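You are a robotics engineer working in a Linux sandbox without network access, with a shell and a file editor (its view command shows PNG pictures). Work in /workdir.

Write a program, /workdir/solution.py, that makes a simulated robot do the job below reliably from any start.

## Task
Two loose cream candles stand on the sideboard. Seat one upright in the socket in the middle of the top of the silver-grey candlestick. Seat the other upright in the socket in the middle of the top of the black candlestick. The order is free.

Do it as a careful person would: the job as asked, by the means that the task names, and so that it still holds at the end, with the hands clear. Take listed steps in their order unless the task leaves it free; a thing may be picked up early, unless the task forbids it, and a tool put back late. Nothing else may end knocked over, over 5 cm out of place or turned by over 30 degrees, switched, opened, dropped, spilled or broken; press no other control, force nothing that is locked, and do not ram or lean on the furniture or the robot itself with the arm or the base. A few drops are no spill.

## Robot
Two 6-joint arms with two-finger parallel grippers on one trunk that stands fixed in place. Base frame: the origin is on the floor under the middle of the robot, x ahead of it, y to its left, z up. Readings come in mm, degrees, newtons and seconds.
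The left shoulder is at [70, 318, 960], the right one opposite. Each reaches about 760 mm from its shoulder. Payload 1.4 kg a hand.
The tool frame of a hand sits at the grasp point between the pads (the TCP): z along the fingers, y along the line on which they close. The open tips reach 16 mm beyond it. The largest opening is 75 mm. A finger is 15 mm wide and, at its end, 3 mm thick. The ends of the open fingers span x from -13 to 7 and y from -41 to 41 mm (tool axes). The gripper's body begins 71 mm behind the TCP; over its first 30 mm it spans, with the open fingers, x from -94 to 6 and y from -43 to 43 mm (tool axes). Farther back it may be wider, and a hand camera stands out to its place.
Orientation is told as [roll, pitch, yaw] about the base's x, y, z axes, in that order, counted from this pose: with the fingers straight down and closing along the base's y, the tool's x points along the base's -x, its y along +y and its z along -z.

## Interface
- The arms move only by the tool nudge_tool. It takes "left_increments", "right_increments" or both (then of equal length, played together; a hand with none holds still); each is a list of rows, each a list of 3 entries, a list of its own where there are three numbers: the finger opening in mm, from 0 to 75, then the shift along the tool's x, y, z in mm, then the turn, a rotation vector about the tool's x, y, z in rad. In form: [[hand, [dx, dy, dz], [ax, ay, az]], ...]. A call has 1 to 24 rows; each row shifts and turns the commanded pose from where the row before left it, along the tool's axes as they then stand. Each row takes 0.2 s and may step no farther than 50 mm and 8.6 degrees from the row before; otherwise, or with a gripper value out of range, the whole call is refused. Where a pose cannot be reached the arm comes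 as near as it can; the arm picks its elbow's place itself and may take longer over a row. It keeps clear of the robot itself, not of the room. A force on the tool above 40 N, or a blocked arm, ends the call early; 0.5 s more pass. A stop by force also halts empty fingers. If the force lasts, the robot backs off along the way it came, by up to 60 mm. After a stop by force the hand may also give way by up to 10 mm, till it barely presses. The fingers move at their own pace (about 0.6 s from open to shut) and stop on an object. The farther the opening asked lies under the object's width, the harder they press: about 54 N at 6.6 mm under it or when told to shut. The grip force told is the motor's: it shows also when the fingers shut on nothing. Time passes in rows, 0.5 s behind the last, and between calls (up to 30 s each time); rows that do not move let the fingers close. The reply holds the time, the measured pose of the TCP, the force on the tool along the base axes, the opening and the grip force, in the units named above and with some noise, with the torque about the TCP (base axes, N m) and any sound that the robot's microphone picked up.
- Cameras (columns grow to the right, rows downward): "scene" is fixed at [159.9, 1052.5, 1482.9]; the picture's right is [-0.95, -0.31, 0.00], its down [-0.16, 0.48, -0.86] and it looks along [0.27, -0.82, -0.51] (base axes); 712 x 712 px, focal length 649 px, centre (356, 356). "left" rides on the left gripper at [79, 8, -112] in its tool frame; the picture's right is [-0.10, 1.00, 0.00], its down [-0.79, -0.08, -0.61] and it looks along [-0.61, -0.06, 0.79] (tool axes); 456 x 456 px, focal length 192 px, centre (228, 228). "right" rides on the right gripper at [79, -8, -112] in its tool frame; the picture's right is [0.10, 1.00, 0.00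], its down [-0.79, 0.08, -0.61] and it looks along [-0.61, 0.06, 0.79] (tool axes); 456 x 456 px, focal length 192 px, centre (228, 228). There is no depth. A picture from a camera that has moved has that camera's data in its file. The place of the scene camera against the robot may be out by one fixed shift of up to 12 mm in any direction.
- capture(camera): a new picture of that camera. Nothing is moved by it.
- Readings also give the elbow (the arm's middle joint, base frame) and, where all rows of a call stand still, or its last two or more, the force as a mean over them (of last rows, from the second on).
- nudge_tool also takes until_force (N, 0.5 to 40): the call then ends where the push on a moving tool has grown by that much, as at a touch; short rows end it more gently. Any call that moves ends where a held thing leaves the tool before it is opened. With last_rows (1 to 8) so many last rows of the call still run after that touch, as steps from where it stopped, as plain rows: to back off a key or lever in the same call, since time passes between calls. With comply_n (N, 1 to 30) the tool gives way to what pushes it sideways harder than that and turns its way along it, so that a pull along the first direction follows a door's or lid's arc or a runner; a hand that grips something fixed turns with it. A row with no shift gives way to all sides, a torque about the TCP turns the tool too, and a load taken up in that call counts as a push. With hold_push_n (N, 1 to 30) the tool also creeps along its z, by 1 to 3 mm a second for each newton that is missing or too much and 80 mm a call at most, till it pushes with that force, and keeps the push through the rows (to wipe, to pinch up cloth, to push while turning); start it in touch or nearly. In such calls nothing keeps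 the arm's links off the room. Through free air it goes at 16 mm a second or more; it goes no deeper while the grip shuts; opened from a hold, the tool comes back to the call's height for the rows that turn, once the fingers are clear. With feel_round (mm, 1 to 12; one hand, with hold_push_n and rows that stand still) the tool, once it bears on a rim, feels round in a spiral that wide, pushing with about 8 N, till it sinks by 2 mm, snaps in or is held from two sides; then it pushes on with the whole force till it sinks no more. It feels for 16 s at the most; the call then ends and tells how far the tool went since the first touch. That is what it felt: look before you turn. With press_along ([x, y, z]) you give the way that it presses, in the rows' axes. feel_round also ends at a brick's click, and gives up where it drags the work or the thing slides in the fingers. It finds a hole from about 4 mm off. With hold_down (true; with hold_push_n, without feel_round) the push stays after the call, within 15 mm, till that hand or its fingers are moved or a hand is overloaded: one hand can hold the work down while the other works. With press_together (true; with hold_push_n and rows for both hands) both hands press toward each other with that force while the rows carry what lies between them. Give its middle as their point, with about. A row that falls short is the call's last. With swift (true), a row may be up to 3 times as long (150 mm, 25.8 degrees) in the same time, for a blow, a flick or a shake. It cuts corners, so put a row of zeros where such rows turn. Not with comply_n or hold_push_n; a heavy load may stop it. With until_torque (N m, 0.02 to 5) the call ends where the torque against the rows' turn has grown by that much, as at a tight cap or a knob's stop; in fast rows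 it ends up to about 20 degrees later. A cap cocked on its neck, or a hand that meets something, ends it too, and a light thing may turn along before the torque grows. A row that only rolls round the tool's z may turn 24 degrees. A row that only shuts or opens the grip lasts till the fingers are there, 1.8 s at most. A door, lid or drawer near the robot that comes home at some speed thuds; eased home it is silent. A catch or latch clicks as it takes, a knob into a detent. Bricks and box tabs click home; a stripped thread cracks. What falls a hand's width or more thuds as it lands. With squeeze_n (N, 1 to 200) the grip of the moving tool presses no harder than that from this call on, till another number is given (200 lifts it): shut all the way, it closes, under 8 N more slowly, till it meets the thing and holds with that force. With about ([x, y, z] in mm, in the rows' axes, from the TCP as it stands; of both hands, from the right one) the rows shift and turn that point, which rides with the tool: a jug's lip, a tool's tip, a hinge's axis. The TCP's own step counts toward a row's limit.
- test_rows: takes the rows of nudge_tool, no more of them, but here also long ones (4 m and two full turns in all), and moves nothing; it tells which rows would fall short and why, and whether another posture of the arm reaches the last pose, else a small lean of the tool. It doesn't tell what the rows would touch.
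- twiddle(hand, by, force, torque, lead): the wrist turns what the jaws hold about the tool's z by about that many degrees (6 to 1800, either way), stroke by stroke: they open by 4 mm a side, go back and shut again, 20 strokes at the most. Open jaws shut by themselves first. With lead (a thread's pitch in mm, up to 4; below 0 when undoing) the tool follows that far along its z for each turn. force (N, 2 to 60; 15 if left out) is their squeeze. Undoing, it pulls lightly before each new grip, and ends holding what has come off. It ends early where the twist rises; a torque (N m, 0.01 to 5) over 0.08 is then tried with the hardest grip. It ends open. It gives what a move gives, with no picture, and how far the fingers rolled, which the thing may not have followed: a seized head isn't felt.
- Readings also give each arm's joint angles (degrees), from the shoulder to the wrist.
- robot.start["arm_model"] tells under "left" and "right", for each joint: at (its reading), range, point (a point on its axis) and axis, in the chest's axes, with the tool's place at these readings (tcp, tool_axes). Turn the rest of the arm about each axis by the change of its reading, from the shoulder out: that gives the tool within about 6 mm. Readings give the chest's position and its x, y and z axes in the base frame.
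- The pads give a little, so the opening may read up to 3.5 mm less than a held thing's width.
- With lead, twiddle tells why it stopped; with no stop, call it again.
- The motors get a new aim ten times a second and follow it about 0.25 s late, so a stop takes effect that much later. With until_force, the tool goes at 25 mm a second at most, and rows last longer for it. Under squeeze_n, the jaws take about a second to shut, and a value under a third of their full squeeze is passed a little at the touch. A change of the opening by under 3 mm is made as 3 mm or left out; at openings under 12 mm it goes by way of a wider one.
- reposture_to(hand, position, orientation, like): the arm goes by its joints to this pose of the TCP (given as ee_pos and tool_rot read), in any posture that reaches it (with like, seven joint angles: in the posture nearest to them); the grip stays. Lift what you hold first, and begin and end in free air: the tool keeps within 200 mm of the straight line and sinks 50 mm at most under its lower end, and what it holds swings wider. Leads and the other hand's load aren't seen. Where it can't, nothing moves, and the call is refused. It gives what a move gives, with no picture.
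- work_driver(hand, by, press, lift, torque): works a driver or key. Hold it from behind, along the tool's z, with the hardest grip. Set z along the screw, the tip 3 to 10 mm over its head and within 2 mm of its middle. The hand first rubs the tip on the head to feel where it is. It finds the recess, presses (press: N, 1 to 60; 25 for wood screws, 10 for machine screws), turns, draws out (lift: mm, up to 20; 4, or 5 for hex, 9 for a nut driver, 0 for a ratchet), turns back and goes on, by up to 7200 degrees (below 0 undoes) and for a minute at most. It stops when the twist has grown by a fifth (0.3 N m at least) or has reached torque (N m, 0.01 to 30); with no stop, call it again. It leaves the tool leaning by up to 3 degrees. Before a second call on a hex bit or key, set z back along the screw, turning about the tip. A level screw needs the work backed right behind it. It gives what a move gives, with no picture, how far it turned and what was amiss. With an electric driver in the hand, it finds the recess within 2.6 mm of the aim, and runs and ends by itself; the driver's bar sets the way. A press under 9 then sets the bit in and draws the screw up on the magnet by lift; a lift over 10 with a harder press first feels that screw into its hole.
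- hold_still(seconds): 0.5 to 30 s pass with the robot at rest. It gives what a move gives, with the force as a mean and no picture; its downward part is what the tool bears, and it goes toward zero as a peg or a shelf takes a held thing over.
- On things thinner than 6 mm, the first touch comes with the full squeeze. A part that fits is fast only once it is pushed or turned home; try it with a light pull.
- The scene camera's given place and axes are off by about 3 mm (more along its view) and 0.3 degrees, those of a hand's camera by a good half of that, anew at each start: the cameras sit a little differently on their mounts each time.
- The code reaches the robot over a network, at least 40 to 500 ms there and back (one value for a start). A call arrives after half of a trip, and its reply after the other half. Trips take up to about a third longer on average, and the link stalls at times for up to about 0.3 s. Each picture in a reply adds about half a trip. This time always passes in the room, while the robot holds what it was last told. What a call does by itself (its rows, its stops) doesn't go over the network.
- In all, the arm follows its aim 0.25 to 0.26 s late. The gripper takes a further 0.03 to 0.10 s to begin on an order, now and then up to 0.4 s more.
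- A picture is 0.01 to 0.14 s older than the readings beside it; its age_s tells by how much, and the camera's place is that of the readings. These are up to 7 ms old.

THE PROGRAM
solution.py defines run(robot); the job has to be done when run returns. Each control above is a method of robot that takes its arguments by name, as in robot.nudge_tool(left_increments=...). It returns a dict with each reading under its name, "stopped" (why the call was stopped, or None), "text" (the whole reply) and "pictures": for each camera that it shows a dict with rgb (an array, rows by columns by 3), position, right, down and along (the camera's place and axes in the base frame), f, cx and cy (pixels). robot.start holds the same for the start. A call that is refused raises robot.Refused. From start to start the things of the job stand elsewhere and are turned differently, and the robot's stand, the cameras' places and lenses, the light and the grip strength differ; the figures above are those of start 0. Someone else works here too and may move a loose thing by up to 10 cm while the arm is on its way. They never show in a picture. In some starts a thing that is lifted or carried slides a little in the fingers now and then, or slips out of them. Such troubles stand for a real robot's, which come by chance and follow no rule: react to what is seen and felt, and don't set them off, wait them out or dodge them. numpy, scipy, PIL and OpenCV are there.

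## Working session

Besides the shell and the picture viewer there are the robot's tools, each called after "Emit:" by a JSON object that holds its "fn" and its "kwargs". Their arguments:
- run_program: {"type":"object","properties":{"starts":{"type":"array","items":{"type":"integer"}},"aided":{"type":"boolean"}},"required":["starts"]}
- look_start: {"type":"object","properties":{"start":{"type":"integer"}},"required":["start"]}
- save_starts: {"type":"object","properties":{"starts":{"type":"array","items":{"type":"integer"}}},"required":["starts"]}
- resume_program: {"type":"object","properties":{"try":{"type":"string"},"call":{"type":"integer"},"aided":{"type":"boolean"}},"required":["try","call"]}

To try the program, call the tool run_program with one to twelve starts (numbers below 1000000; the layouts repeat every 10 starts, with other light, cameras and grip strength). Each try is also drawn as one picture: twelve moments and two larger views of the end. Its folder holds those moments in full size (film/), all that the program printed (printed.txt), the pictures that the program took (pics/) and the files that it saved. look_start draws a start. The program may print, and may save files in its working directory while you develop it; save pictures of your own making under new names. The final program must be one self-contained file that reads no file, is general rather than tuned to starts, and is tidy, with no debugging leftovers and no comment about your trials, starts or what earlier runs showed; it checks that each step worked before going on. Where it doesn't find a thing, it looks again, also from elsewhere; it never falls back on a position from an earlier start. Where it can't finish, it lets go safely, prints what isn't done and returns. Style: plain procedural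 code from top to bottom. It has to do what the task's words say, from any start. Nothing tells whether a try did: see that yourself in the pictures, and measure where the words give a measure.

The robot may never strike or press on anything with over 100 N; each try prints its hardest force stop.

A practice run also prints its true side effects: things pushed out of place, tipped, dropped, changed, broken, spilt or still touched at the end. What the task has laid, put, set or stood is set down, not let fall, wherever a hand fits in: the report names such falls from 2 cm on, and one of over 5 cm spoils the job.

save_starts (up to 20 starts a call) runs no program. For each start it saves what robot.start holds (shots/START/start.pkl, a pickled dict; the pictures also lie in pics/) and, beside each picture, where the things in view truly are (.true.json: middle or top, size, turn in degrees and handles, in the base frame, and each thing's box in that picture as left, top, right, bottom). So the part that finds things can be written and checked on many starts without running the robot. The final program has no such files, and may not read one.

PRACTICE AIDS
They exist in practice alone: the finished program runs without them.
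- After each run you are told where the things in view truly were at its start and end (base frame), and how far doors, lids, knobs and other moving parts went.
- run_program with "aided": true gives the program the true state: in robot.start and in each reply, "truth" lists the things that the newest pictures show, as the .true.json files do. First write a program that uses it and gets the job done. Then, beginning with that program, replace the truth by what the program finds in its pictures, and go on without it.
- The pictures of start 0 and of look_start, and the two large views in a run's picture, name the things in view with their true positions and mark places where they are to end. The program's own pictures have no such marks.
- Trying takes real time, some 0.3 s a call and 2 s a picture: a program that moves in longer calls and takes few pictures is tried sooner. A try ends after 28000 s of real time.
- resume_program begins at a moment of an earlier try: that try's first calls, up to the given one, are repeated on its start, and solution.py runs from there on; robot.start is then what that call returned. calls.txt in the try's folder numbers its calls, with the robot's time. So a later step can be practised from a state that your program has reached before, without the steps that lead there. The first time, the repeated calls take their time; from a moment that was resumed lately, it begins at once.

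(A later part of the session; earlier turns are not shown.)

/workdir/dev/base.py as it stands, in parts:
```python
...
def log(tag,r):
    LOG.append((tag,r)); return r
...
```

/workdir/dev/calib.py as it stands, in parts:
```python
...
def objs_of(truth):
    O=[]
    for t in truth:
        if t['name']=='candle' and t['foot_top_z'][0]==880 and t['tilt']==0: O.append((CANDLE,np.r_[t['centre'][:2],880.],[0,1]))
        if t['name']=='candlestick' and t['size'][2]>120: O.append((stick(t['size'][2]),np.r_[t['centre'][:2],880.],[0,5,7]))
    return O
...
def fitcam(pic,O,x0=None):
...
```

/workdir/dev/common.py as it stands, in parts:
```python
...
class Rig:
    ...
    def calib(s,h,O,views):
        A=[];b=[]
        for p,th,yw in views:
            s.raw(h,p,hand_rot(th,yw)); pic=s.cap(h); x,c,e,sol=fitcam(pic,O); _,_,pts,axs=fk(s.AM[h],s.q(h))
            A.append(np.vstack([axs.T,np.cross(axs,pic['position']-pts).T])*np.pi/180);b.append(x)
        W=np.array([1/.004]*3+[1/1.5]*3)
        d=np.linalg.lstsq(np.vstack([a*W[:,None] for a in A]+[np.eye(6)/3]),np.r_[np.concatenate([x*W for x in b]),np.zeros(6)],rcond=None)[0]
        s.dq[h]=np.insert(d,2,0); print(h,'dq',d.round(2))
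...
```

View /tmp/a.png

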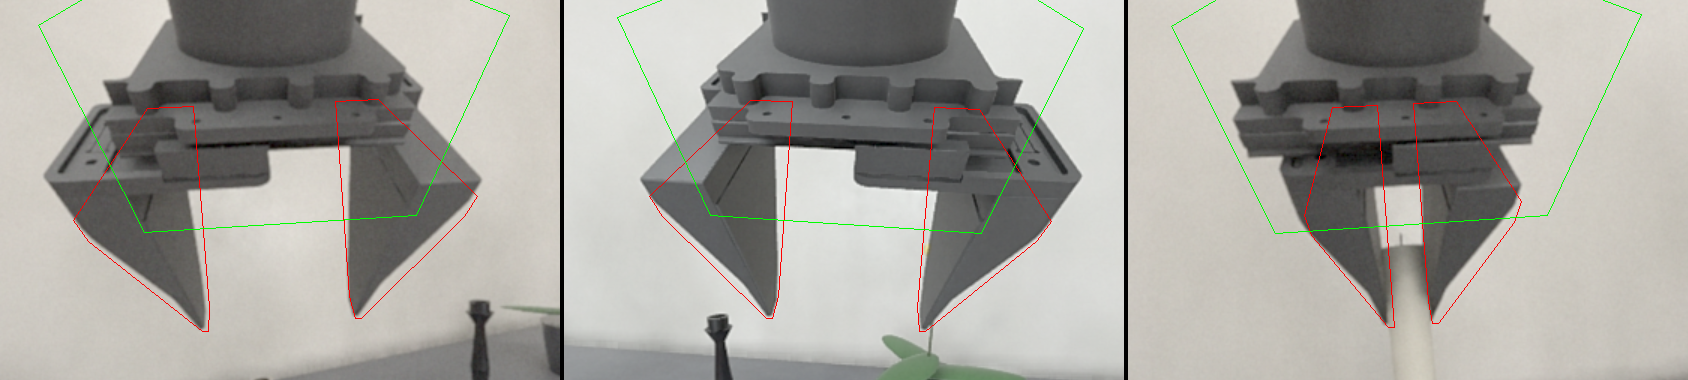

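```bash
mkdir -p /workdir/src; cd /workdir; cat > src/p1_base.py <<'EOF'
"""Seat two loose candles upright in the silver-grey and the black candlestick.

The hand cameras find the things by fitting their outlines, and the same fits
tell how far each joint truly is from its reading.  A candle is taken from the
side, brought over a socket, hooked into it with a slight lean, straightened
and lowered.  Lengths are in mm, angles in degrees unless they are vectors.
"""
import itertools
from types import SimpleNamespace

import cv2
import numpy as np
from scipy.spatial.transform import Rotation

UP = np.array([0.0, 0.0, 1.0])
HANDS = ("left", "right")
SIDE = {"left": 1, "right": -1}
JOINTS = [0, 1, 3, 4, 5, 6]
FINGERS_DOWN = np.diag([-1.0, 1.0, -1.0])

TOP_Z = 880.0
CANDLE_RADIUS = 10.0
CANDLE_LENGTH = 75.0
SOCKET_DEPTH = 16.0
HEIGHT = {"candle": CANDLE_LENGTH, "silver": 136.0, "black": 186.0}


def candlestick_profile(height):
    """Radius and height of the corners of a candlestick, from the foot to the bore."""
    floor = height - SOCKET_DEPTH
    return np.array([(34.8, 0), (24.8, 12.6), (7.05, 20.1), (12.55, floor / 2), (6.25, floor - 20.4),
                     (17.8, floor), (13.4, floor + 0.001), (13.4, height), (10.4, height + 0.001)])


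PROFILE = {"candle": np.array([(CANDLE_RADIUS, 0), (CANDLE_RADIUS, CANDLE_LENGTH)]),
           "silver": candlestick_profile(HEIGHT["silver"]),
           "black": candlestick_profile(HEIGHT["black"])}
BRIGHTER_THAN_TOP = {"candle": 1, "silver": 0, "black": -1}


# ---------------------------------------------------------------- geometry

def unit(v):
    return v / (np.linalg.norm(v, axis=-1, keepdims=True) + 1e-12)


def turn(vector):
    """Rotation matrices of rotation vectors."""
    return Rotation.from_rotvec(vector).as_matrix()


def turn_vector(matrix):
    return Rotation.from_matrix(matrix).as_rotvec()


def angle_between(a, b):
    return np.degrees(np.arccos(np.clip(a @ b, -1, 1)))


def cross_matrix(v):
    return np.array([[0, -v[2], v[1]], [v[2], 0, -v[0]], [-v[1], v[0], 0]])


def orientation(roll_pitch_yaw):
    return Rotation.from_euler("xyz", roll_pitch_yaw, degrees=True).as_matrix() @ FINGERS_DOWN


def hand_axes(pitch, yaw):
    """Tool axes with the fingers raised by pitch from straight down, towards the heading yaw."""
    return orientation([0, -pitch, yaw])


def heading(yaw):
    return np.array([np.cos(np.radians(yaw)), np.sin(np.radians(yaw)), 0.0])


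# ---------------------------------------------------------------- arm model

def read_arm_model(start, hand):
    model = start["arm_model"][hand]
    chest = np.array(start["chest position"], float)
    point = np.array(model["point"], float)[JOINTS] + chest
    u, _, v = np.linalg.svd(np.array(model["tool_axes"], float).T)
    return SimpleNamespace(at=np.radians(model["at"])[JOINTS], limits=np.radians(model["range"])[JOINTS],
                           point=point, axis=unit(np.array(model["axis"], float)[JOINTS]),
                           tcp=np.array(model["tcp"], float) + chest, axes=u @ v,
                           span=np.linalg.norm(np.diff(point[1:4], axis=0), axis=1).sum())


def forward(arm, joints):
    """TCP, tool axes, joint points and joint axes for one or many sets of joint angles."""
    change = np.atleast_2d(joints) - arm.at
    rot, shift = np.tile(np.eye(3), (len(change), 1, 1)), np.zeros((len(change), 3))
    points, axes = [], []
    for j in range(6):
        points.append(rot @ arm.point[j] + shift)
        axes.append(rot @ arm.axis[j])
        rot = rot @ turn(change[:, j, None] * arm.axis[j])
        shift = points[j] - rot @ arm.point[j]
    result = rot @ arm.tcp + shift, rot @ arm.axes, np.stack(points, 1), np.stack(axes, 1)
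    return result if np.ndim(joints) == 2 else tuple(part[0] for part in result)


def inverse(arm, positions, rotations):
    """Elbow-up joint angles for many poses, and by how much each pose is missed."""
    joints = np.tile(np.radians([0.0, 10, 90, 45, 90, 0]), (len(positions), 1))
    offset = positions - arm.point[0]
    joints[:, 0] = np.arctan2(offset[:, 1], offset[:, 0]) * arm.axis[0, 2]
    low, high = arm.limits[:, 0] + 0.03, arm.limits[:, 1] - 0.03
    low[2] = np.radians(18)
    for _ in range(25):
        tcp, rot, points, axes = forward(arm, joints)
        error = np.c_[positions - tcp, 200 * turn_vector(rotations @ rot.transpose(0, 2, 1))]
        if np.abs(error).max() < 0.005:
            break
        slope = np.concatenate([np.cross(axes, tcp[:, None] - points), 200 * axes], 2)
        step = np.linalg.solve(slope @ slope.transpose(0, 2, 1) + 9 * np.eye(6), slope @ error[..., None])[..., 0]
        joints = np.clip(joints + step / np.maximum(1, np.abs(step).max(1, keepdims=True) / 0.4), low, high)
    return joints, np.linalg.norm(error, axis=1)


EOF
cat > src/p2_vision.py <<'EOF'
# ---------------------------------------------------------------- outlines in pictures

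def outline(profile, distance, height, step, creases):
    """Visible edge points and tangents of a turned shape whose eye is at [distance, 0, height]."""
    eye = np.array([distance, 0, height])
    rise = np.diff(profile, axis=0)
    normals = unit(np.vstack([[0, -1], np.c_[rise[:, 1], -rise[:, 0]], [0, 1]]))
    parts = []

    def add(corner, azimuth, along, outward):
        c, s = np.cos(azimuth), np.sin(azimuth)
        spin = lambda rh: np.c_[rh[..., 0] * c, rh[..., 0] * s, rh[..., 1] + 0 * c]
        parts.append((spin(corner), np.c_[-s, c, 0 * c] if along is None else spin(along), spin(outward)))

    def facing(normal, corner, azimuth):
        return normal[0] * (distance * np.cos(azimuth) - corner[0]) + normal[1] * (height - corner[1]) > 0

    for i, corner in enumerate(profile):
        count = max(8, int(2 * np.pi * corner[0] / step))
        azimuth = (np.arange(count) + 0.5) / count * 2 * np.pi
        below, above = facing(normals[i], corner, azimuth), facing(normals[i + 1], corner, azimuth)
        sharp = normals[i] @ normals[i + 1] < 0.3 or i == 8
        convex = normals[i, 0] * normals[i + 1, 1] - normals[i, 1] * normals[i + 1, 0] >= 0
        seen = ((below ^ above) | (below & above & creases & sharp)) & convex
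        add(corner, azimuth[seen], None, normals[i] + normals[i + 1])
        if i + 1 < len(profile) and rise[i, 1] > 1:
            normal = normals[i + 1]
            cosine = (corner[0] - normal[1] / normal[0] * (height - corner[1])) / distance
            count = max(2, int(np.linalg.norm(rise[i]) / step))
            line = corner + (np.arange(count)[:, None] + 0.5) / count * rise[i]
            for sign in (1, -1) if abs(cosine) < 1 else ():
                add(line, np.full(count, sign * np.arccos(cosine)), rise[i], normal)
    points, tangents, outward = (np.vstack(part) for part in zip(*parts))
    ray = unit(eye - points)
    probe = points[:, None] + ray[:, None] * np.arange(1.5, 60, 1.5)[:, None]
    solid = np.interp(probe[..., 2], profile[:, 1], profile[:, 0], left=0, right=0)
    seen = (np.hypot(probe[..., 0], probe[..., 1]) > solid - 0.3).all(1)
    tangents = unit(tangents) * np.sign((np.cross(tangents, ray) * outward).sum(1, keepdims=True))
    return points[seen], tangents[seen]


def thing_axes(foot, axis):
    """Axes of turned things given in the camera's frame: x towards the camera, z along the thing."""
    towards = unit((foot * axis).sum(-1, keepdims=True) * axis - foot)
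    axis = axis + 0 * towards
    return np.stack([towards, np.cross(axis, towards), axis], -2)


def pixels(view, points):
    return view.f * points[..., :2] / np.maximum(points[..., 2:], 5) + view.centre


def placed_outline(view, kind, foot, axis, spacing, creases=False):
    """Outline points in the camera's frame, their pixels and their outward normals in the picture."""
    axes = thing_axes(foot, axis)
    eye = axes @ -foot
    scale = np.linalg.norm(foot + axis * HEIGHT[kind] / 2) / view.f
    points, tangents = outline(PROFILE[kind], eye[0], eye[2], spacing * scale, creases and scale < 1.3)
    points = foot + points @ axes
    return points, pixels(view, points), unit(np.cross(points, tangents @ axes)[:, :2])


def lookup(image, spots, outside):
    """Values of an image at the nearest pixels."""
    column, row = np.rint(spots[..., 0]).astype(int), np.rint(spots[..., 1]).astype(int)
    inside = (column >= 2) & (row >= 2) & (column < image.shape[1] - 2) & (row < image.shape[0] - 2)
    values = image[row * inside, column * inside]
    values[~inside] = outside
    return values


def paint_hull(mask, view, points, grow):
    points = points[points[:, 2] > 5]
    if len(points) > 2:
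        hull = cv2.convexHull(np.rint(np.clip(pixels(view, points), -2000, 2000)).astype(np.int32))
        cv2.fillConvexPoly(mask, hull, 1)
        cv2.polylines(mask, [hull], True, 1, 2 * grow + 1)


def paint_thing(mask, view, kind, foot, axis, grow=2):
    circle = np.array([heading(a) for a in range(0, 360, 20)])
    axes = thing_axes(foot, axis)
    rings = [foot + (circle * radius + UP * height) @ axes for radius, height in PROFILE[kind]]
    for lower, upper in zip(rings, rings[1:]):
        paint_hull(mask, view, np.vstack([lower, upper]), grow)


def make_view(picture, hand, joints, tool, opening):
    """A hand camera's picture with its slopes and with the mask of the hand that is in it."""
    u, _, v = np.linalg.svd(np.array([picture["right"], picture["down"], picture["along"]], float).T)
    rgb = np.asarray(picture["rgb"], np.float32)
    grey = rgb.mean(2)
    soft = np.log(cv2.GaussianBlur(grey, (0, 0), 0.9) + 12)
    view = SimpleNamespace(hand=hand, joints=joints, place=np.array(picture["position"], float), axes=u @ v,
                           f=picture["f"], centre=np.array([picture["cx"], picture["cy"]]) - 0.5,
                           rgb=cv2.GaussianBlur(rgb, (0, 0), 0.5), grey=grey,
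                           slope=np.dstack(np.gradient(soft)[::-1]), mask=np.zeros(grey.shape, np.uint8))
    view.grain = max(0.5, 1.5 * np.median(np.abs(grey - cv2.blur(grey, (3, 3)))))
    half = opening / 2
    finger = np.array([(7, half + 1, 16), (-7, half + 1, 16), (7, half + 3, 16), (7, half + 1, -66),
                       (7, half + 27, -62), (-88, half + 27, -70), (-88, half + 5, -70)])
    body = np.array(list(itertools.product((-94, 8), (-45, 45), (-66, -105))), float)
    for part in finger, finger * [1, -1, 1], body:
        paint_hull(view.mask, view, (tool[0] + part @ tool[1].T - view.place) @ view.axes, 2)
    return view


def outline_scores(view, mask, kind, feet, axis, polarity):
    """How well the picture's edges follow the outline at each of many feet, 1 at best."""
    middle = np.median(feet, axis=0)
    eye = thing_axes(middle, axis) @ -middle
    points, tangents = outline(PROFILE[kind], max(eye[0], 60), eye[2], HEIGHT[kind] / 22, False)
    axes = thing_axes(feet, axis).astype(np.float32)
    points = feet[:, None].astype(np.float32) + points.astype(np.float32) @ axes
    normals = unit(np.cross(points, tangents.astype(np.float32) @ axes)[..., :2])
    field = np.dstack([view.slope * (mask == 0)[..., None], mask == 0]).astype(np.float32)
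    found = lookup(field, pixels(view, points), 0)
    across = found[..., 0] * normals[..., 0] + found[..., 1] * normals[..., 1]
    along = np.abs(found[..., 0] * normals[..., 1] - found[..., 1] * normals[..., 0])
    across = -polarity * across if polarity else np.abs(across)
    score = (across - along) / (np.hypot(across, along) + (0.04 if polarity else 0.015))
    return score.sum(1) / np.maximum(found[..., 2].sum(1), 0.7 * score.shape[1])


def nearest_edges(view, spots, normals, reach, polarity):
    """Distance along each normal to the edge next to it, and that edge's contrast."""
    steps = np.arange(-reach - 1, reach + 1.01, 0.25)
    sideways = normals[:, ::-1] * [1, -1]
    lines = 0
    for shift in (-1, 0, 1):
        grid = ((spots + shift * sideways)[:, None] + normals[:, None] * steps[:, None]).astype(np.float32)
        lines = lines + cv2.remap(view.rgb, grid[..., 0], grid[..., 1], cv2.INTER_CUBIC) / 3
    change = lines[:, 4:] - lines[:, :-4]
    contrast = np.maximum(0, -polarity * change.mean(2)) if polarity else np.sqrt((change ** 2).mean(2))
    before, here, after, steps = contrast[:, :-2], contrast[:, 1:-1], contrast[:, 2:], steps[3:-3]
    merit = np.sqrt(here) * ((here >= before) & (here > after)) * np.exp(-0.5 * (steps / reach) ** 2)
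    best = np.arange(len(spots)), merit.argmax(1)
    bend = np.minimum(before[best] - 2 * here[best] + after[best], -1e-6)
    return steps[best[1]] + np.clip(0.125 * (before[best] - after[best]) / bend, -0.25, 0.25), here[best] * (merit[best] > 0)


def fit_outline(view, mask, kind, foot, axis, prior, reaches, polarity=0):
    """Fit a thing's foot and axis, in the camera's frame, to the edges near its outline.

    prior is the information on a shift and a turn from the given pose.  The result has the
    share of the outline in sight, the share of that which lies on edges, and the rows and
    residuals that say what this picture alone tells about the pose.
    """
    total = np.zeros(7)
    weights = np.zeros((7, 7))
    weights[:6, :6], weights[6, 6] = prior, 1 / 0.15 ** 2
    for reach in reaches:
        points, spots, normals = placed_outline(view, kind, foot, axis, 2.0, reach < 2.5)
        free = (lookup(mask, spots, 1) == 0) & (points[:, 2] > 20)
        if free.sum() < 12:
            return None
        points, spots, normals = points[free], spots[free], normals[free]
        offset, contrast = nearest_edges(view, spots, normals, reach, polarity if reach > 2.5 else 0)
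        pull = np.c_[normals, -(normals * points[:, :2]).sum(1) / points[:, 2]] * view.f / points[:, 2:]
        slope = np.c_[pull, np.cross(points - foot, pull), np.ones(len(pull))]
        trust = np.clip(contrast / (1.5 + view.grain) - 0.5, 0, 3) / 3 / 0.35 ** 2
        step, total[6] = np.zeros(7), 0
        for spread in np.array([1.0, 0.6, 0.4, 0.3]) * max(reach, 1.6):
            weight = trust / (1 + ((offset - slope @ step) / spread) ** 2) ** 2
            normal_matrix = slope.T @ (slope * weight[:, None])
            step = np.linalg.solve(normal_matrix + weights, slope.T @ (weight * offset) - weights @ total)
        total += step
        foot, axis = foot + step[:3], turn(step[3:6]) @ axis
    left = offset - slope[:, :6] @ step[:6]
    root = np.sqrt(weight)
    table = np.vstack([np.c_[slope[:, 6], slope[:, :6], left] * root[:, None], np.eye(8)[0] / 0.15])
    rows = np.linalg.qr(table, mode="r")[1:7, 1:]
    return SimpleNamespace(kind=kind, foot=foot, axis=axis, rows=rows[:, :6], residual=rows[:, 6], sight=free.mean(),
                           support=np.mean((np.abs(left - step[6]) < 0.8) & (trust > 0.5)))


def pose_prior(shift, tilt):
    return np.diag([shift ** -2] * 3 + [np.radians(tilt) ** -2] * 3)


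def colour_at(view, mask, foot, axis, heights, sideways=0.0):
    """Median colour at some heights of a thing, on its axis or beside it; None where it is hidden."""
    side = thing_axes(foot, axis)[1] * sideways
    spots = pixels(view, np.array([foot + axis * h + side * s for h in heights for s in (1, -1)]))
    spots = spots[lookup(mask, spots, 1) == 0]
    return np.median(lookup(view.rgb, spots, 0), axis=0) + 2 if len(spots) else None


def has_colour(view, mask, fit):
    """Whether a fitted outline holds the colour of its kind, judged against the top beside it."""
    heights = {"candle": (8, 16, 24, 32, 40), "silver": (2, 5, 8), "black": (40, 60, 80, 100, 120)}[fit.kind]
    inner = colour_at(view, mask, fit.foot, fit.axis, heights, 14 if fit.kind == "silver" else 2)
    outer = colour_at(view, mask, fit.foot, fit.axis, (-12, -6, 0), 48 if fit.kind == "silver" else 24 + 24 * (fit.kind == "black"))
    if inner is None or outer is None:
        return False
    ratio = inner / outer
    if fit.kind == "black":
        return ratio.mean() < 0.75
    return ratio.mean() > (1.4 if fit.kind == "candle" else 1.1) and ratio[2] > 0.6 * ratio[0]


EOF
cat > src/p3_world.py <<'EOF'
# ---------------------------------------------------------------- what is known of arms and things
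#
# One Kalman filter holds, for each hand, six joint offsets and the turn and shift of its camera
# on the mount; then the height of the sideboard's top; then x and y of each standing thing.

FIRST = {"left": 0, "right": 12}
TOP = 24


def new_world(start):
    spread = np.r_[np.radians([1.2, 1.2, 1.2, 2, 2, 3.5]), np.radians([0.15] * 3), [1.2] * 3]
    return SimpleNamespace(arm={hand: read_arm_model(start, hand) for hand in HANDS}, things=[], last_joints={},
                           state=np.r_[np.zeros(24), TOP_Z], cov=np.diag(np.r_[spread, spread, 3.0] ** 2),
                           plant=np.zeros((0, 4)))


def joint_offsets(world, hand):
    return world.state[FIRST[hand]:FIRST[hand] + 6]


def true_camera(world, view, state=None):
    """True place and axes of a view's camera, and how they shift and turn with the filter's state."""
    state = world.state if state is None else state
    first = FIRST[view.hand]
    offsets, mount_turn, mount_shift = np.split(state[first:first + 12], [6, 9])
    tcp, rot, points, axes = forward(world.arm[view.hand], np.array([view.joints, view.joints + offsets]))
    correction = rot[1] @ rot[0].T
    camera = correction @ view.axes @ turn(mount_turn)
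    place = tcp[1] + correction @ (view.place - tcp[0]) + camera @ mount_shift
    slope = np.zeros((6, len(state)))
    slope[:, first:first + 6] = np.c_[np.cross(axes[1], place - points[1]), axes[1]].T
    slope[3:, first + 6:first + 9] = slope[:3, first + 9:first + 12] = camera
    return place, camera, slope


def foot_of(world, thing, state=None):
    state = world.state if state is None else state
    return state[[thing.index, thing.index + 1, TOP]]


def expected_pose(world, view, thing, state=None):
    """Foot and axis of a standing thing in the camera's frame, and their slope by the state."""
    place, camera, slope = true_camera(world, view, state)
    offset = foot_of(world, thing, state) - place
    shift = cross_matrix(offset) @ slope[3:] - slope[:3]
    shift[[0, 1, 2], [thing.index, thing.index + 1, TOP]] += 1
    return offset @ camera, UP @ camera, np.vstack([camera.T @ shift, -camera.T @ slope[3:]])


def let_joints_wander(world, view):
    """Play and sag change a little with every move of a joint."""
    travel = np.degrees(np.abs(view.joints - world.last_joints.get(view.hand, view.joints)))
    index = FIRST[view.hand] + np.arange(6)
    world.cov[index, index] += np.radians(0.04) ** 2 * (1 + travel / 2)
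    world.last_joints[view.hand] = view.joints


def add_thing(world, kind, spot):
    thing = SimpleNamespace(kind=kind, index=len(world.state), seen=0, filled=False)
    world.state = np.r_[world.state, spot[:2]]
    world.cov = np.pad(world.cov, (0, 2))
    world.cov[-2:, -2:] = 60.0 ** 2 * np.eye(2)
    return thing


def absorb(world, view, thing, fit, limit=30.0):
    """Let a fit correct the filter, unless it contradicts what is known."""
    sight = unit(fit.foot)
    blur = np.zeros((6, 6))
    blur[:3, :3] = (fit.foot @ fit.foot) * (0.001 ** 2 * np.eye(3) + 0.003 ** 2 * np.outer(sight, sight))
    blur[3:, 3:] = np.radians(0.15) ** 2 * np.eye(3)
    noise = np.eye(6) + fit.rows @ blur @ fit.rows.T
    state = world.state
    for _ in range(3):
        foot, axis, slope = expected_pose(world, view, thing, state)
        slope = fit.rows @ slope
        surprise = fit.residual - fit.rows @ np.r_[foot - fit.foot, np.cross(fit.axis, axis)] + slope @ (state - world.state)
        inverse_spread = np.linalg.inv(slope @ world.cov @ slope.T + noise)
        gain = world.cov @ slope.T @ inverse_spread
        state = world.state + gain @ surprise
    fit.surprise = surprise @ inverse_spread @ surprise
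    if fit.surprise > limit:
        return False
    cov = world.cov - gain @ slope @ world.cov
    world.state, world.cov = state, (cov + cov.T) / 2
    thing.seen += 1
    return True


def hidden_parts(world, view, thing=None):
    """The view's mask, with the known things that stand before this one."""
    mask = view.mask.copy()
    if thing is not None:
        distance = np.linalg.norm(expected_pose(world, view, thing)[0])
        for other in world.things:
            foot, axis, _ = expected_pose(world, view, other)
            if other is not thing and np.linalg.norm(foot) < distance:
                paint_thing(mask, view, other.kind, foot, axis)
    return mask


def fit_expected(world, view, thing, mask):
    """Look for a known thing around the place where it should appear; None if it is out of sight."""
    foot, axis, slope = expected_pose(world, view, thing)
    points, spots, _ = placed_outline(view, thing.kind, foot, axis, 3.0)
    if np.mean((lookup(mask, spots, 1) == 0) & (points[:, 2] > 20)) < 0.3:
        return None
    cov = slope @ world.cov @ slope.T + np.linalg.inv(pose_prior(1.5, 0.4))
    pixel = np.linalg.norm(foot + axis * HEIGHT[thing.kind] / 2) / view.f
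    sideways = thing_axes(foot, axis)[1]
    upward = unit(np.cross(foot + axis * HEIGHT[thing.kind] / 2, sideways))
    wide = min(24, 3 + 3 * np.sqrt(max(d @ cov[:3, :3] @ d for d in (sideways, upward))) / pixel)
    shifts = np.array(list(itertools.product(np.arange(-wide, wide + 0.1, 1.0), repeat=2)))
    feet = foot + pixel * shifts @ np.array([sideways, upward])
    polarity = BRIGHTER_THAN_TOP[thing.kind]
    scores = outline_scores(view, mask, thing.kind, feet, axis, polarity)
    start = feet[np.argmax(scores - 0.1 * (shifts ** 2).sum(1) / wide ** 2)]
    return fit_outline(view, mask, thing.kind, start, axis, np.linalg.inv(cov + np.diag([9, 9, 9, 0, 0, 0])),
                       (3, 2, 1.5, 1.5), polarity)


def recognise(world, view, thing, mask=None):
    """True if a known thing is seen in its place, False if it isn't there, None if one can't tell."""
    mask = hidden_parts(world, view, thing) if mask is None else mask
    fit = fit_expected(world, view, thing, mask)
    if fit is None:
        return None
    if fit.support > (0.5 if thing.kind == "silver" else 0.6) and absorb(world, view, thing, fit):
        return True
    return False if fit.sight > 0.5 else None


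def spots_on_top(world, view, place, camera):
    """Places on the top, within the arms' reach and in sight, about a pixel or two apart."""
    yaw, distance = np.meshgrid(np.arange(-np.pi / 2, np.pi / 2, 1.6 / view.f), np.exp(np.arange(4.6, 6.7, 0.014)))
    spots = np.c_[place[0] + (distance * np.cos(yaw)).ravel(), place[1] + (distance * np.sin(yaw)).ravel(),
                  np.full(yaw.size, world.state[TOP])]
    reach = np.hypot(spots[:, 0] - world.arm["left"].point[0, 0], np.abs(spots[:, 1]) - world.arm["left"].point[0, 1])
    spots = spots[(reach < 780) & (spots[:, 0] > 260) & (np.abs(spots[:, 1]) < 650)]
    middle = (spots + 35 * UP - place) @ camera
    return spots[(lookup(view.mask, pixels(view, middle), 1) == 0) & (middle[:, 2] > 40)]


def discover(world, view, kind):
    """Find standing things of a kind that aren't known yet, and take them into the filter."""
    place, camera, slope = true_camera(world, view)
    doubt = np.degrees(np.sqrt(np.trace(slope[3:5] @ world.cov @ slope[3:5].T)))
    mask = view.mask.copy()
    for other in world.things:
        paint_thing(mask, view, other.kind, *expected_pose(world, view, other)[:2])
    polarity = BRIGHTER_THAN_TOP[kind]
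    leans = itertools.product((-4, 0, 4), repeat=2) if doubt > 2 else [(0, 0)]
    guesses = []
    for lean in leans:
        leaning = turn(np.radians([*lean, 0])) @ camera
        spots = spots_on_top(world, view, place, leaning)
        if len(spots) == 0:
            continue
        feet = (spots - place) @ leaning
        scores = outline_scores(view, mask, kind, feet, UP @ leaning, polarity)
        for _ in range(3):
            best = scores.argmax()
            guesses.append((scores[best], feet[best], UP @ leaning))
            scores[np.linalg.norm(spots - spots[best], axis=1) < 25] = -1
    for score, foot, axis in sorted(guesses, key=lambda guess: -guess[0]):
        if score < 0.25:
            break
        fit = fit_outline(view, mask, kind, foot, axis, pose_prior(20, doubt + 0.5), (4, 3, 2, 1.5, 1.5), polarity)
        if fit is None or fit.sight < 0.6 or fit.support < 0.65 or not has_colour(view, mask, fit):
            continue
        place, camera, _ = true_camera(world, view)
        thing = add_thing(world, kind, place + camera @ fit.foot)
        if absorb(world, view, thing, fit, 20.0):
            world.things.append(thing)
            paint_thing(mask, view, kind, fit.foot, fit.axis)


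def things_of(world, kind):
    return [thing for thing in world.things if thing.kind == kind]


def study(world, view, wanted):
    """Recognise the known things in a view and search it for the kinds that are wanted."""
    let_joints_wander(world, view)
    found = {}
    for thing in sorted(world.things, key=lambda thing: ("black", "candle", "silver").index(thing.kind)):
        found[thing.index] = recognise(world, view, thing)
    for kind, count in wanted.items():
        if sum(thing.seen > 1 for thing in things_of(world, kind)) < count:
            discover(world, view, kind)
    return found


EOF
cat > dev/t_survey.py <<'EOF'
import sys,pickle,glob,time
exec(''.join(open(f'src/{n}.py').read() for n in('p1_base','p2_vision','p3_world')))
np.set_printoptions(suppress=True,linewidth=200,precision=1)
def views_of(L):
    for t,r in L:
        if t=='go': last=r
        if t in('cap left','cap right'):
            h=t[4:]; yield make_view(r['pictures'][h],h,np.radians(last[h+'_joint angles'])[JOINTS],(np.array(last[h+'_ee_pos']),orientation(last[h+'_tool_rot'])),last[h+'_width'])
_abs=absorb
def absorb(world,view,thing,fit,limit=30.):
    ok=_abs(world,view,thing,fit,limit); NOTES.append(f'{thing.kind[0]}{"" if ok else "!"}{fit.support*100:.0f}/{fit.surprise:.0f}'); return ok
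if __name__=='__main__':
  for run in sys.argv[2:]:
    L=pickle.load(open(run+'/log.pkl','rb')); w=new_world(L[0][1]); t0=time.time(); NOTES=[]
    for v in views_of(L):
        f=study(w,v,{'black':1,'candle':2,'silver':1}); NOTES.append(''.join({True:'T',False:'F',None:'-'}[x] for x in f.values())+' |')
    T=[t for t in L[0][1]['truth'] if 'candle' in t['name']]
    out=[]
    for th in w.things:
        p=foot_of(w,th); t=min(T,key=lambda t:np.linalg.norm(p[:2]-t['centre'][:2])); out.append(f"{th.kind[0]}{th.seen} {p[:2]-t['centre'][:2]}"+('' if t['size'][2]==HEIGHT[th.kind] else 'WRONG'))
    print(run[-2:],f'{time.time()-t0:.0f}s',' '.join(out),f'z{w.state[TOP]:.1f}',np.degrees(w.state[:6]),np.degrees(w.state[12:18]))
    if sys.argv[1]=='v': print('    ',' '.join(NOTES))
EOF
python3 dev/t_survey.py v runs/006_*
```

```text
20 3s b8 [-2.7  4.6] c4 [-5.8  6.7] c6 [-4.6  6.7] s5 [-4.7  8.7] z880.0 [-0.2  0.6  0.1  1.9  0.8 -3.8] [1.  0.1 0.2 0.9 1.8 0.4]
     b98/2 c100/5 c100/1 s85/4  | b96/7 c100/4 T-T- | b94/6 c98/4 c100/1 s88/3 TTTT | b97/2 c100/3 T-T- | b95/2 c85/23 s80/23 T-TT | b94/18 c69/6 s83/3 TT-T | b98/7 T--- | b93/2 c71/3 c68/1 s70/3 TTTT |
21 3s b8 [-5.6  2.3] c8 [-6.8  2. ] c6 [-7.  3.] s6 [-7.8  2.6] z881.0 [-0.2  0.1 -0.1  2.6  0.4 -3.4] [ 0.9 -0.4  0.7  2.1  2.9  5.1]
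     b98/2 c100/7 c80/0 s!77/28  | b96/2 c96/5 s76/6 TTF | b97/4 c100/5 s77/6 TT-T | b99/1 c84/3 c98/2 s83/4 TTTT | b96/6 c98/6 c94/2 s87/2 TTTT | b99/3 c94/4 c74/4 s89/6 TTTT | b99/12 c98/11 c100/2 TTT- | b99/4 c100/5 c82/1 s82/2 TTTT |
22 2s b8 [14.3 -9.7] c5 [20.3 -7.9] c7 [16.7 -9.5] s6 [ 17.2 -10.7] z880.6 [ 0.7  0.5 -1.2 -2.7 -1.  -2.9] [-1.5 -0.2  0.1 -1.6 -0.7 -1.4]
     b96/5 c100/4 c98/2 s86/1  | b96/7 c98/1 s92/4 T-TT | b95/8 c100/3 c88/1 s96/3 TTTT | b97/2 c100/4 s91/2 T-TT | b98/1 c100/1 c90/2 s87/2 TTTT | b100/5 c96/1 c74/3 TTT- | b96/6 T--- | b90/2 c92/1 c94/2 s88/1 TTTT |
23 2s b8 [-0.4 -7.7] c7 [ 3.8 -5. ] c8 [-0.3 -6.5] s7 [ 5.1 -5.2] z880.0 [ 0.8  0.2 -0.2 -0.6  0.2 -0.1] [-0.3  0.   0.1  1.9  2.2 -2.5]
     b98/4 c100/2 c100/4 s80/2  | b100/9 c100/4 c100/2 s82/3 TTTT | b96/9 c100/4 c100/5 s79/3 TTTT | b97/1 c100/3 c100/3 s75/3 TTTT | b99/4 c90/6 c98/5 s89/1 TTTT | b100/3 c97/3 c98/7 s90/0 TTTT | b100/11 c100/6 T-T- | b98/3 c93/2 c91/4 s78/5 TTTT |
24 2s b8 [  0.3 -15.9] c6 [  6.6 -15.2] c8 [  5.1 -15.6] s7 [  8.7 -14.4] z880.5 [ 1.8  0.1 -0.7 -1.9  0.6  3.5] [-1.1 -0.9  0.9  1.   2.4 -1.4]
     b96/5 c100/1 c88/2 s82/5  | b99/4 c100/4 c100/4 s74/10 TTTT | b96/12 c100/3 c100/2 s70/7 TTTT | b94/1 c100/3 c93/3 s78/9 TTTT | b100/5 c94/7 c88/2 s80/3 TTTT | b96/6 c78/3 c80/4 s85/2 TTTT | b95/7 c96/5 T-T- | b96/1 c89/3 s74/3 TFTT |
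25 2s b8 [-5.2 -5.6] c7 [-2.  -3.6] s8 [-2.6 -6.2] c6 [-5.5 -2.8] z878.7 [ 0.5  0.2 -0.8  1.5  0.   0.9] [-1.4 -0.1  0.7  2.1 -0.7  2.6]
     b99/1 c100/4 s87/3  | b99/3 c100/3 s91/4 c100/3 TTT | b96/5 c100/2 s91/6 TT-T | b100/1 c100/1 c91/1 s87/3 TTTT | b98/7 c91/4 c95/13 s83/2 TTTT | b98/11 c92/7 c100/7 s81/2 TTTT | b97/10 c100/1 s90/3 T-TT | b100/5 c88/3 c97/8 s84/1 TTTT |
27 3s b8 [ -9.8 -10.6] c7 [-6.4 -7.7] s6 [-3.8 -8.1] c4 [-9.  -6.7] z881.2 [ 0.9 -0.7 -0.2  2.1  0.8  1.5] [-0.8 -0.8  1.7  3.4 -0.3 -2.9]
     b88/1 c100/1 s83/3  | b83/1 c100/4 s83/4 TTT | b88/3 c100/2 s81/3 TTT | b85/2 c98/4 TT- | b95/5 c71/12 s91/14 c79/4 TTT | b98/9 c92/5 T-T- | b97/7 c64/5 c98/3 s86/2 TTTT | b94/5 c83/13 c88/6 s84/4 TTTT |
28 2s b8 [-4.8 -0.2] c8 [-4.   1.2] c7 [-5.3 -0.4] s8 [-1.5  0.2] z879.4 [ 0.6  0.4 -0.5  2.   2.5 -1.5] [-1.5  0.   0.3  1.9 -3.5 -3.7]
     b96/1 c100/9 c100/4 s91/7  | b97/9 c100/10 c94/3 s87/6 TTTT | b92/10 c100/10 s86/4 TT-T | b95/2 c98/6 c79/3 s80/7 TTTT | b98/6 c98/11 c100/6 s90/3 TTTT | b99/19 c96/11 c100/6 s90/1 TTTT | b97/8 c96/4 c100/3 s90/7 TTTT | b100/4 c95/5 c98/4 s94/2 TTTT |
29 2s b8 [ 0.7 -8.8] c8 [ 2.4 -7.2] c8 [ 1.  -7.4] s7 [ 6.8 -6.1] z880.8 [ 1.9 -0.2 -0.5 -1.6  2.5  0.8] [-0.4 -0.3  0.4  1.1  1.8 -0.7]
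     b96/2 c97/1 c95/2 s84/8  | b94/9 c100/3 c100/5 s82/6 TTTT | b96/9 c100/1 c100/3 s90/5 TTTT | b99/1 c98/3 c92/2 s78/12 TTTT | b96/3 c65/5 c75/3 s83/4 TTTT | b98/7 c90/20 c85/3 s84/3 TTTT | b98/8 c67/1 c92/5 TTT- | b96/1 c88/1 c88/2 s83/3 TTTT |
30 3s b8 [-0.4  2.4] c4 [-1.5  4.3] c6 [-1.1  3.7] s5 [-0.6  5.6] z879.8 [-0.3  0.7  0.1  1.7  0.8 -3.7] [0.4 0.2 0.2 0.8 1.6 0.4]
     b98/2 c100/5 c100/2 s89/6  | b97/11 c100/5 T-T- | b98/13 c96/6 c100/2 s86/2 TTTT | b96/3 c100/1 T-T- | b97/1 c92/16 s89/19 T-TT | b99/12 c88/2 s88/1 TT-T | b98/9 T--- | b96/1 c83/1 c71/3 s87/3 TTTT |
35 2s b8 [-3.2 -6.6] c7 [-0.  -4.6] s8 [-0.9 -7.2] c6 [-3.4 -3.7] z879.8 [ 0.5  0.3 -0.6  1.1  0.   0.8] [-1.4  0.1  0.3  2.3 -0.7  2.7]
     b99/0 c100/3 s87/4  | b97/2 c100/3 s86/2 c100/3 TTT | b96/8 c100/3 s85/5 TT-T | b99/1 c98/3 c97/2 s89/3 TTTT | b94/7 c82/4 c79/12 s81/2 TTTT | b98/18 c62/7 c100/8 s82/3 TTTT | b94/20 c100/1 s81/4 T-TT | b95/3 c79/2 c97/14 s74/2 TTTT |
37 2s b8 [ -9.5 -10.2] c8 [-5.8 -7.8] s6 [-4.1 -7.9] c6 [-9.8 -7.9] z882.1 [ 0.7 -0.6 -0.3  2.3  0.9  1.1] [-1.1 -1.   2.   3.2 -0.4 -2.9]
     b87/3 c100/1 s89/2  | b91/3 c100/2 s97/4 TTT | b92/3 c100/1 s92/7 c100/1 TTT | b100/2 c100/2 c100/1 TTT- | b93/9 c67/1 c85/8 s84/4 TTTT | b99/8 c71/7 c95/5 TTT- | b100/7 c75/3 c95/2 s75/6 TTTT | b97/4 c79/6 c88/8 s77/2 TTTT |
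```

```bash
cd /workdir; cat > dev/t_truth.py <<'EOF'
import sys; sys.argv=['x','q']+sys.argv[1:]
exec(open('dev/t_survey.py').read().split("if __name__")[0])
np.set_printoptions(precision=1)
D=[];E=[];M=[]
for run in sys.argv[2:]:
    L=pickle.load(open(run+'/log.pkl','rb')); w=new_world(L[0][1]); NOTES=[]
    for v in views_of(L): study(w,v,{'black':1,'candle':2,'silver':1})
    T=[t for t in L[0][1]['truth'] if 'candle' in t['name']]
    for th in w.things:
        p=foot_of(w,th); t=min(T,key=lambda t:np.linalg.norm(p[:2]-t['centre'][:2]))
        H=np.zeros((3,len(w.state))); H[[0,1,2],[th.index,th.index+1,TOP]]=1
        K=w.cov@H.T@np.linalg.inv(H@w.cov@H.T+np.diag([.1,.1,.01])); w.state=w.state+K@(np.r_[t['centre'][:2],880]-H@w.state); w.cov=w.cov-K@H@w.cov
    for h in HANDS:
        dq=joint_offsets(w,h); a=w.arm[h]
        P=np.array([[306,300*SIDE[h],885],[480,150*SIDE[h],930],[520,100*SIDE[h],1120.]]); R=np.array([hand_axes(0,0),hand_axes(55,-20*SIDE[h]),hand_axes(60,-25*SIDE[h])])
        q,_=inverse(a,P,R); e=forward(a,q+dq)[0]-P
        print(run[-2:],h[0],np.degrees(dq),'sd',np.degrees(np.sqrt(np.diag(w.cov)[FIRST[h]:FIRST[h]+6])),'mount',w.state[FIRST[h]+9:FIRST[h]+12],'tcp',*e)
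        D.append(np.degrees(dq));E.append(e.ravel());M.append(w.state[FIRST[h]+6:FIRST[h]+12])
np.set_printoptions(precision=2)
D=np.array(D);print(D.mean(0),D.std(0));print(np.corrcoef(D.T));print(np.mean(E,0),np.std(E,0)); print(np.mean(M,0),np.std(M,0))
EOF
python3 dev/t_truth.py runs/006_start2* runs/002*
```

```text
20 l [ 0.3  1.3 -0.   1.3  0.7 -3.9] sd [0.3 0.3 0.4 0.3 0.2 0.3] mount [-1.6  0.2  2.7] tcp [-7.   3.9 -3.9] [ -3.5   4.4 -13.4] [  1.1   2.5 -15. ]
20 r [0.4 0.1 0.1 1.1 1.8 0.3] sd [0.3 0.3 0.5 0.4 0.2 0.3] mount [ 0.3  0.1 -0.9] tcp [-5.2 -3.4  0.2] [-3.  -3.2 -4.6] [-2.  -2.6 -5.1]
21 l [-0.1  1.1 -0.4  1.9  0.3 -3.6] sd [0.2 0.2 0.4 0.3 0.2 0.3] mount [ 1.1 -0.2  1.3] tcp [-6.9  3.9 -1.2] [ -2.7   5.5 -10.8] [  0.3   4.6 -12.2]
21 r [0.5 0.1 0.7 1.5 2.9 5. ] sd [0.2 0.3 0.4 0.3 0.2 0.3] mount [-0.6 -0.4  0.9] tcp [-10.4  -2.7  -1.4] [-7.4 -3.8 -9.9] [ -4.5  -2.6 -10.9]
22 l [ 0.3 -2.  -0.1 -1.3 -0.5 -2.4] sd [0.3 0.2 0.4 0.3 0.2 0.3] mount [-2.1 -0.1 -5.9] tcp [ 8.5 -0.8  7.4] [ 4.2 -3.2 19.5] [-2.8 -0.8 21.6]
22 r [-0.  -1.   0.5 -1.2 -0.6 -1.3] sd [0.3 0.4 0.5 0.4 0.2 0.3] mount [ 0.4 -0.2 -1.3] tcp [3.6 0.7 1.6] [1.4 1.2 7.9] [-0.6  0.4  8.8]
23 l [ 0.2 -0.4  0.2 -0.4  0.4  0.1] sd [0.2 0.2 0.4 0.3 0.2 0.3] mount [-1.2 -0.1 -1.7] tcp [1.1 0.2 0.6] [ 0.3 -0.5  2.7] [-0.5 -0.4  3. ]
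23 r [ 0.5  0.6 -0.2  1.7  2.2 -2.5] sd [0.2 0.3 0.4 0.3 0.2 0.3] mount [-0.3  0.2 -0.1] tcp [-6.4 -6.2  0. ] [-2.7 -5.6 -7.7] [-1.  -4.6 -8.7]
24 l [ 0.3 -1.4 -0.  -1.   0.9  3.5] sd [0.3 0.2 0.4 0.3 0.2 0.3] mount [ 1.  -0.  -4.3] tcp [ 6.4 -1.2  4.8] [ 2.9 -3.3 13.5] [-1.9 -1.8 15.1]
24 r [ 0.9 -0.1  0.7  0.3  2.3 -1.1] sd [0.3 0.3 0.4 0.3 0.2 0.3] mount [1.1 0.  2.5] tcp [-5.2 -4.  -1.3] [-4.  -2.4 -4.6] [-2.3 -1.  -5.1]
25 l [-0.1  0.3 -1.1  1.7  0.   1. ] sd [0.2 0.3 0.4 0.3 0.2 0.3] mount [ 0.5  0.3 -1.5] tcp [-1.  -0.2  3.6] [0.4 0.2 0.2] [-1.5  1.1  0.1]
25 r [-0.9  0.9 -0.1  2.  -0.8  2.4] sd [0.2 0.2 0.4 0.3 0.2 0.2] mount [-1.1 -0.1  2.1] tcp [-8.8  0.4 -1.3] [ -4.9  -4.8 -11.7] [ -1.4  -4.7 -13. ]
27 l [-0.   0.1 -0.2  1.4  0.8  1.4] sd [0.2 0.3 0.5 0.4 0.2 0.3] mount [-0.8  0.2  1.2] tcp [-4.8  1.3  1.3] [-2.6  2.4 -3.7] [-2.4  2.5 -4.1]
27 r [-0.2  0.7  1.5  2.1 -0.4 -3. ] sd [0.2 0.3 0.5 0.4 0.1 0.3] mount [-0.2  0.   3.4] tcp [-18.3  -1.7  -5.1] [-13.2  -7.1 -20.7] [ -5.6  -5.  -23. ]
28 l [ 0.6  0.9 -0.7  1.7  2.5 -1.3] sd [0.2 0.3 0.4 0.3 0.2 0.3] mount [-0.7  0.3 -0.4] tcp [-4.   5.6  0.3] [-0.8  4.  -6.9] [ 0.3  3.  -7.8]
28 r [-1.6  0.8 -0.2  1.8 -3.6 -4. ] sd [0.2 0.2 0.4 0.3 0.1 0.2] mount [-1.2 -0.2  0.1] tcp [-7.2  0.8 -0.9] [-3.2 -6.1 -9.7] [  0.1  -6.8 -10.7]
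29 l [ 1.3 -1.1  0.1 -1.4  2.6  1.1] sd [0.2 0.3 0.4 0.3 0.2 0.3] mount [-1.2 -0.1 -0.6] tcp [6.8 0.9 3. ] [ 2.6 -4.8 11.6] [-1.5 -4.7 12.8]
29 r [ 0.5  0.1  0.3  0.8  1.8 -0.7] sd [0.3 0.3 0.5 0.3 0.2 0.3] mount [-0.1 -0.1  1.5] tcp [-5.2 -3.5 -0.4] [-3.2 -2.9 -4.9] [-1.9 -2.1 -5.4]
t6 l [ 0.5 -0.5 -0.3  0.3  0.8 -1.4] sd [0.2 0.2 0.4 0.2 0.2 0.2] mount [-1.9  0.5 -0.7] tcp [1.1 1.3 3.1] [ 0.6 -0.8  4.7] [-1.9 -0.3  5.3]
t6 r [-1.2  0.6 -0.1  1.6 -2.2  4. ] sd [0.2 0.3 0.4 0.3 0.2 0.2] mount [-1.1 -0.1  1.2] tcp [-7.   4.2 -0.4] [-4.8 -1.9 -8.3] [-2.4 -2.5 -9.2]
[ 0.1   0.06  0.03  0.79  0.6  -0.32] [0.67 0.86 0.53 1.19 1.62 2.59]
[[ 1.   -0.39  0.13 -0.46  0.91 -0.02]
 [-0.39  1.   -0.14  0.92 -0.12 -0.23]
 [ 0.13 -0.14  1.   -0.13  0.09  0.01]
 [-0.46  0.92 -0.13  1.   -0.16 -0.09]
 [ 0.91 -0.12  0.09 -0.16  1.    0.18]
 [-0.02 -0.23  0.01 -0.09  0.18  1.  ]]
[-3.49 -0.02  0.5  -2.19 -1.64 -2.84 -1.62 -1.29 -3.17] [ 6.36  2.96  2.82  3.84  3.52  9.84  1.55  2.98 10.94]
[-0.    0.    0.   -0.49  0.01 -0.03] [0.   0.   0.   0.95 0.22 2.22]
```

```bash
cd /workdir; cat > dev/t_pp.py <<'EOF'
import sys; sys.argv=['x','q']+sys.argv[1:]
exec(open('dev/t_survey.py').read().split("if __name__")[0])
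sys.path.insert(0,'dev'); import calib
np.set_printoptions(precision=1)
for run in sys.argv[2:]:
    L=pickle.load(open(run+'/log.pkl','rb')); O=calib.objs_of(L[0][1]['truth']); w=new_world(L[0][1]); NOTES=[]
    for t,r in L:
        if t=='go': last=r
        if t in('cap left','cap right'):
            h=t[4:]; pic=r['pictures'][h]; v=make_view(pic,h,np.radians(last[h+'_joint angles'])[JOINTS],(np.array(last[h+'_ee_pos']),orientation(last[h+'_tool_rot'])),last[h+'_width'])
            study(w,v,{'black':1,'candle':2,'silver':1}); p,c,_=true_camera(w,v)
            d=np.mean([min((o[1]-foot_of(w,th) for o in O),key=np.linalg.norm) for th in w.things],0)
            x,c,e,sol=calib.fitcam(pic,O,np.r_[turn_vector(c@v.axes.T),p+d-v.place])
            tcp=np.array(last[h+'_ee_pos']); R=orientation(last[h+'_tool_rot']); d=c['p']+c['R']@v.axes.T@(tcp-v.place)-tcp
            print(run[-2:],h[0],np.degrees(v.joints).round(0),'rot tool',np.degrees(x[:3])@R,'tcp err base',d,'tool',d@R,round(e,2))
EOF
python3 dev/t_pp.py runs/006_start22 runs/006_start27 runs/006_start24 runs/006_start21
```

```text
22 l [ -6. -33. 103.  64.  74. -15.] rot tool [-0.5 -3.4  3.4] tcp err base [-8.2  0.5 11.9] tool [ -3.5  -1.6 -13.9] 0.29
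22 l [ 28. -27. 102.  58.  89.  -2.] rot tool [ 0.6 -3.3  3. ] tcp err base [-10.   -2.7  11.7] tool [ -3.7  -7.3 -13.3] 0.3
22 l [ 33. -28. 108.  52. 115.  21.] rot tool [ 2.  -2.6  1.5] tcp err base [-9.8 -4.2 10. ] tool [ -1.9  -4.3 -13.8] 0.29
22 l [-11. -23. 100.  73.  48. -49.] rot tool [-1.4 -2.   5.1] tcp err base [-4.9  4.4 10.9] tool [ -4.1  -0.9 -12.1] 0.27
22 r [ -5. -31.  98.  67.  75. -14.] rot tool [ 0.2 -1.8 -1.7] tcp err base [-5.3 -1.1  6.3] tool [-1.   0.3 -8.2] 0.25
22 r [ 27. -25.  97.  61.  88.  -2.] rot tool [ 0.1 -1.7 -1.4] tcp err base [-5.4  1.3  4.7] tool [-0.7  3.9 -6.1] 0.2
22 r [ 33. -26. 104.  55. 115.  21.] rot tool [-1.3 -1.3 -0.7] tcp err base [-3.5  0.4  3.1] tool [-0.3  0.4 -4.7] 0.19
22 r [-11. -21.  95.  77.  48. -50.] rot tool [ 1.2 -1.2 -2.4] tcp err base [-4.   0.   5.5] tool [-2.5  3.  -5.5] 0.24
27 l [ -6. -31.  99.  67.  75. -14.] rot tool [-0.1  0.8 -1.5] tcp err base [-1.6  2.4 -7.8] tool [7.3 2.  3.7] 0.3
27 l [ 27. -25.  97.  61.  88.  -2.] rot tool [-1.   1.  -1.1] tcp err base [-2.1  4.1 -5.4] tool [6.6 2.5 0.8] 0.35
27 l [ 32. -26. 104.  55. 115.  21.] rot tool [-0.7  0.4 -0.4] tcp err base [ 0.4  7.1 -4. ] tool [2.9 7.1 2.7] 0.24
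27 l [-11. -21.  94.  77.  48. -49.] rot tool [-0.6  1.  -2.4] tcp err base [-6.3 -5.6 -4.6] tool [ 3.4 -8.5  3.1] 0.24
27 r [ -6. -31.  98.  67.  75. -14.] rot tool [-1.6  4.3 -1.6] tcp err base [  0.1   3.8 -15.9] tool [11.   3.7 11.5] 0.33
27 r [ 28. -25.  97.  61.  88.  -2.] rot tool [-0.6  4.9 -2.4] tcp err base [ -0.7  -7.1 -15.7] tool [14.3 -5.7  7.6] 0.3
27 r [ 33. -26. 104.  55. 115.  21.] rot tool [ 1.   3.9 -4.7] tcp err base [  0.1  -7.8 -18.1] tool [14.2 -7.8 11.2] 0.26
27 r [-11. -21.  94.  77.  48. -50.] rot tool [-3.1  2.1  0.3] tcp err base [ 2.3  5.3 -9.1] tool [ 3.4  1.7 10.1] 0.26
24 l [ -6. -31.  98.  67.  75. -14.] rot tool [-0.8 -2.4 -2.6] tcp err base [-3.2  3.2  6.9] tool [-2.4  2.3 -7.5] 0.28
24 l [ 27. -25.  97.  60.  88.  -2.] rot tool [-0.4 -2.5 -3.2] tcp err base [-4.1 -0.6  7.8] tool [-3.6 -2.6 -7.7] 0.21
24 l [ 33. -26. 103.  55. 115.  22.] rot tool [ 0.6 -2.4 -4.3] tcp err base [-4.6 -1.7  8.3] tool [-3.7 -1.7 -8.7] 0.16
24 l [-11. -21.  94.  77.  48. -49.] rot tool [-1.7 -0.6 -1.6] tcp err base [-3.4  3.6  4.7] tool [-0.4 -0.2 -6.8] 0.22
24 r [ -6. -31.  99.  67.  75. -14.] rot tool [ 1.9  1.5 -1.6] tcp err base [-1.9  0.2 -4.2] tool [4.4 0.7 1.5] 0.2
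24 r [ 27. -25.  97.  60.  88.  -2.] rot tool [ 2.4  1.5 -1.8] tcp err base [ 1.6 -1.7 -3.6] tool [ 2.2 -2.3  2.8] 0.2
24 r [ 32. -26. 104.  55. 114.  21.] rot tool [ 2.3  0.2 -2.3] tcp err base [ 1.6 -3.  -1.8] tool [ 0.4 -3.   2.4] 0.14
24 r [-11. -21.  95.  77.  48. -49.] rot tool [ 0.8  2.5 -1. ] tcp err base [-2.2  2.6 -5. ] tool [3.4 3.3 3.7] 0.24
21 l [ -5. -31.  98.  67.  76. -14.] rot tool [0.3 2.4 2.9] tcp err base [-0.8  2.  -6. ] tool [5.3 1.7 3.1] 0.34
21 l [ 27. -25.  97.  60.  88.  -2.] rot tool [-0.4  2.7  3.1] tcp err base [ 2.5  6.2 -7.4] tool [6.1 6.6 4.3] 0.27
21 l [ 32. -26. 104.  55. 115.  21.] rot tool [-1.1  2.   4.7] tcp err base [ 1.1  6.  -6.6] tool [4.5 6.  4.9] 0.29
21 l [-11. -21.  95.  76.  48. -49.] rot tool [1.3 1.6 1.7] tcp err base [ 1.5 -0.8 -4.4] tool [2.4 0.6 4. ] 0.31
21 r [ -7. -31.  98.  67.  74. -15.] rot tool [1.9 2.7 5.5] tcp err base [-5.3  0.1 -9.9] tool [10.8  1.4  3. ] 0.22
21 r [ 27. -25.  97.  61.  88.  -2.] rot tool [2.5 2.5 4.8] tcp err base [-2.1 -4.9 -9.3] tool [ 9.7 -3.3  3.1] 0.22
21 r [ 32. -26. 104.  55. 115.  21.] rot tool [2.9 0.9 3.7] tcp err base [ 0.2 -4.7 -6.1] tool [ 4.7 -4.7  3.9] 0.18
21 r [-11. -21.  94.  77.  48. -50.] rot tool [0.5 3.4 6.4] tcp err base [ -8.1   0.8 -10. ] tool [10.6  6.8  2.9] 0.18
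```

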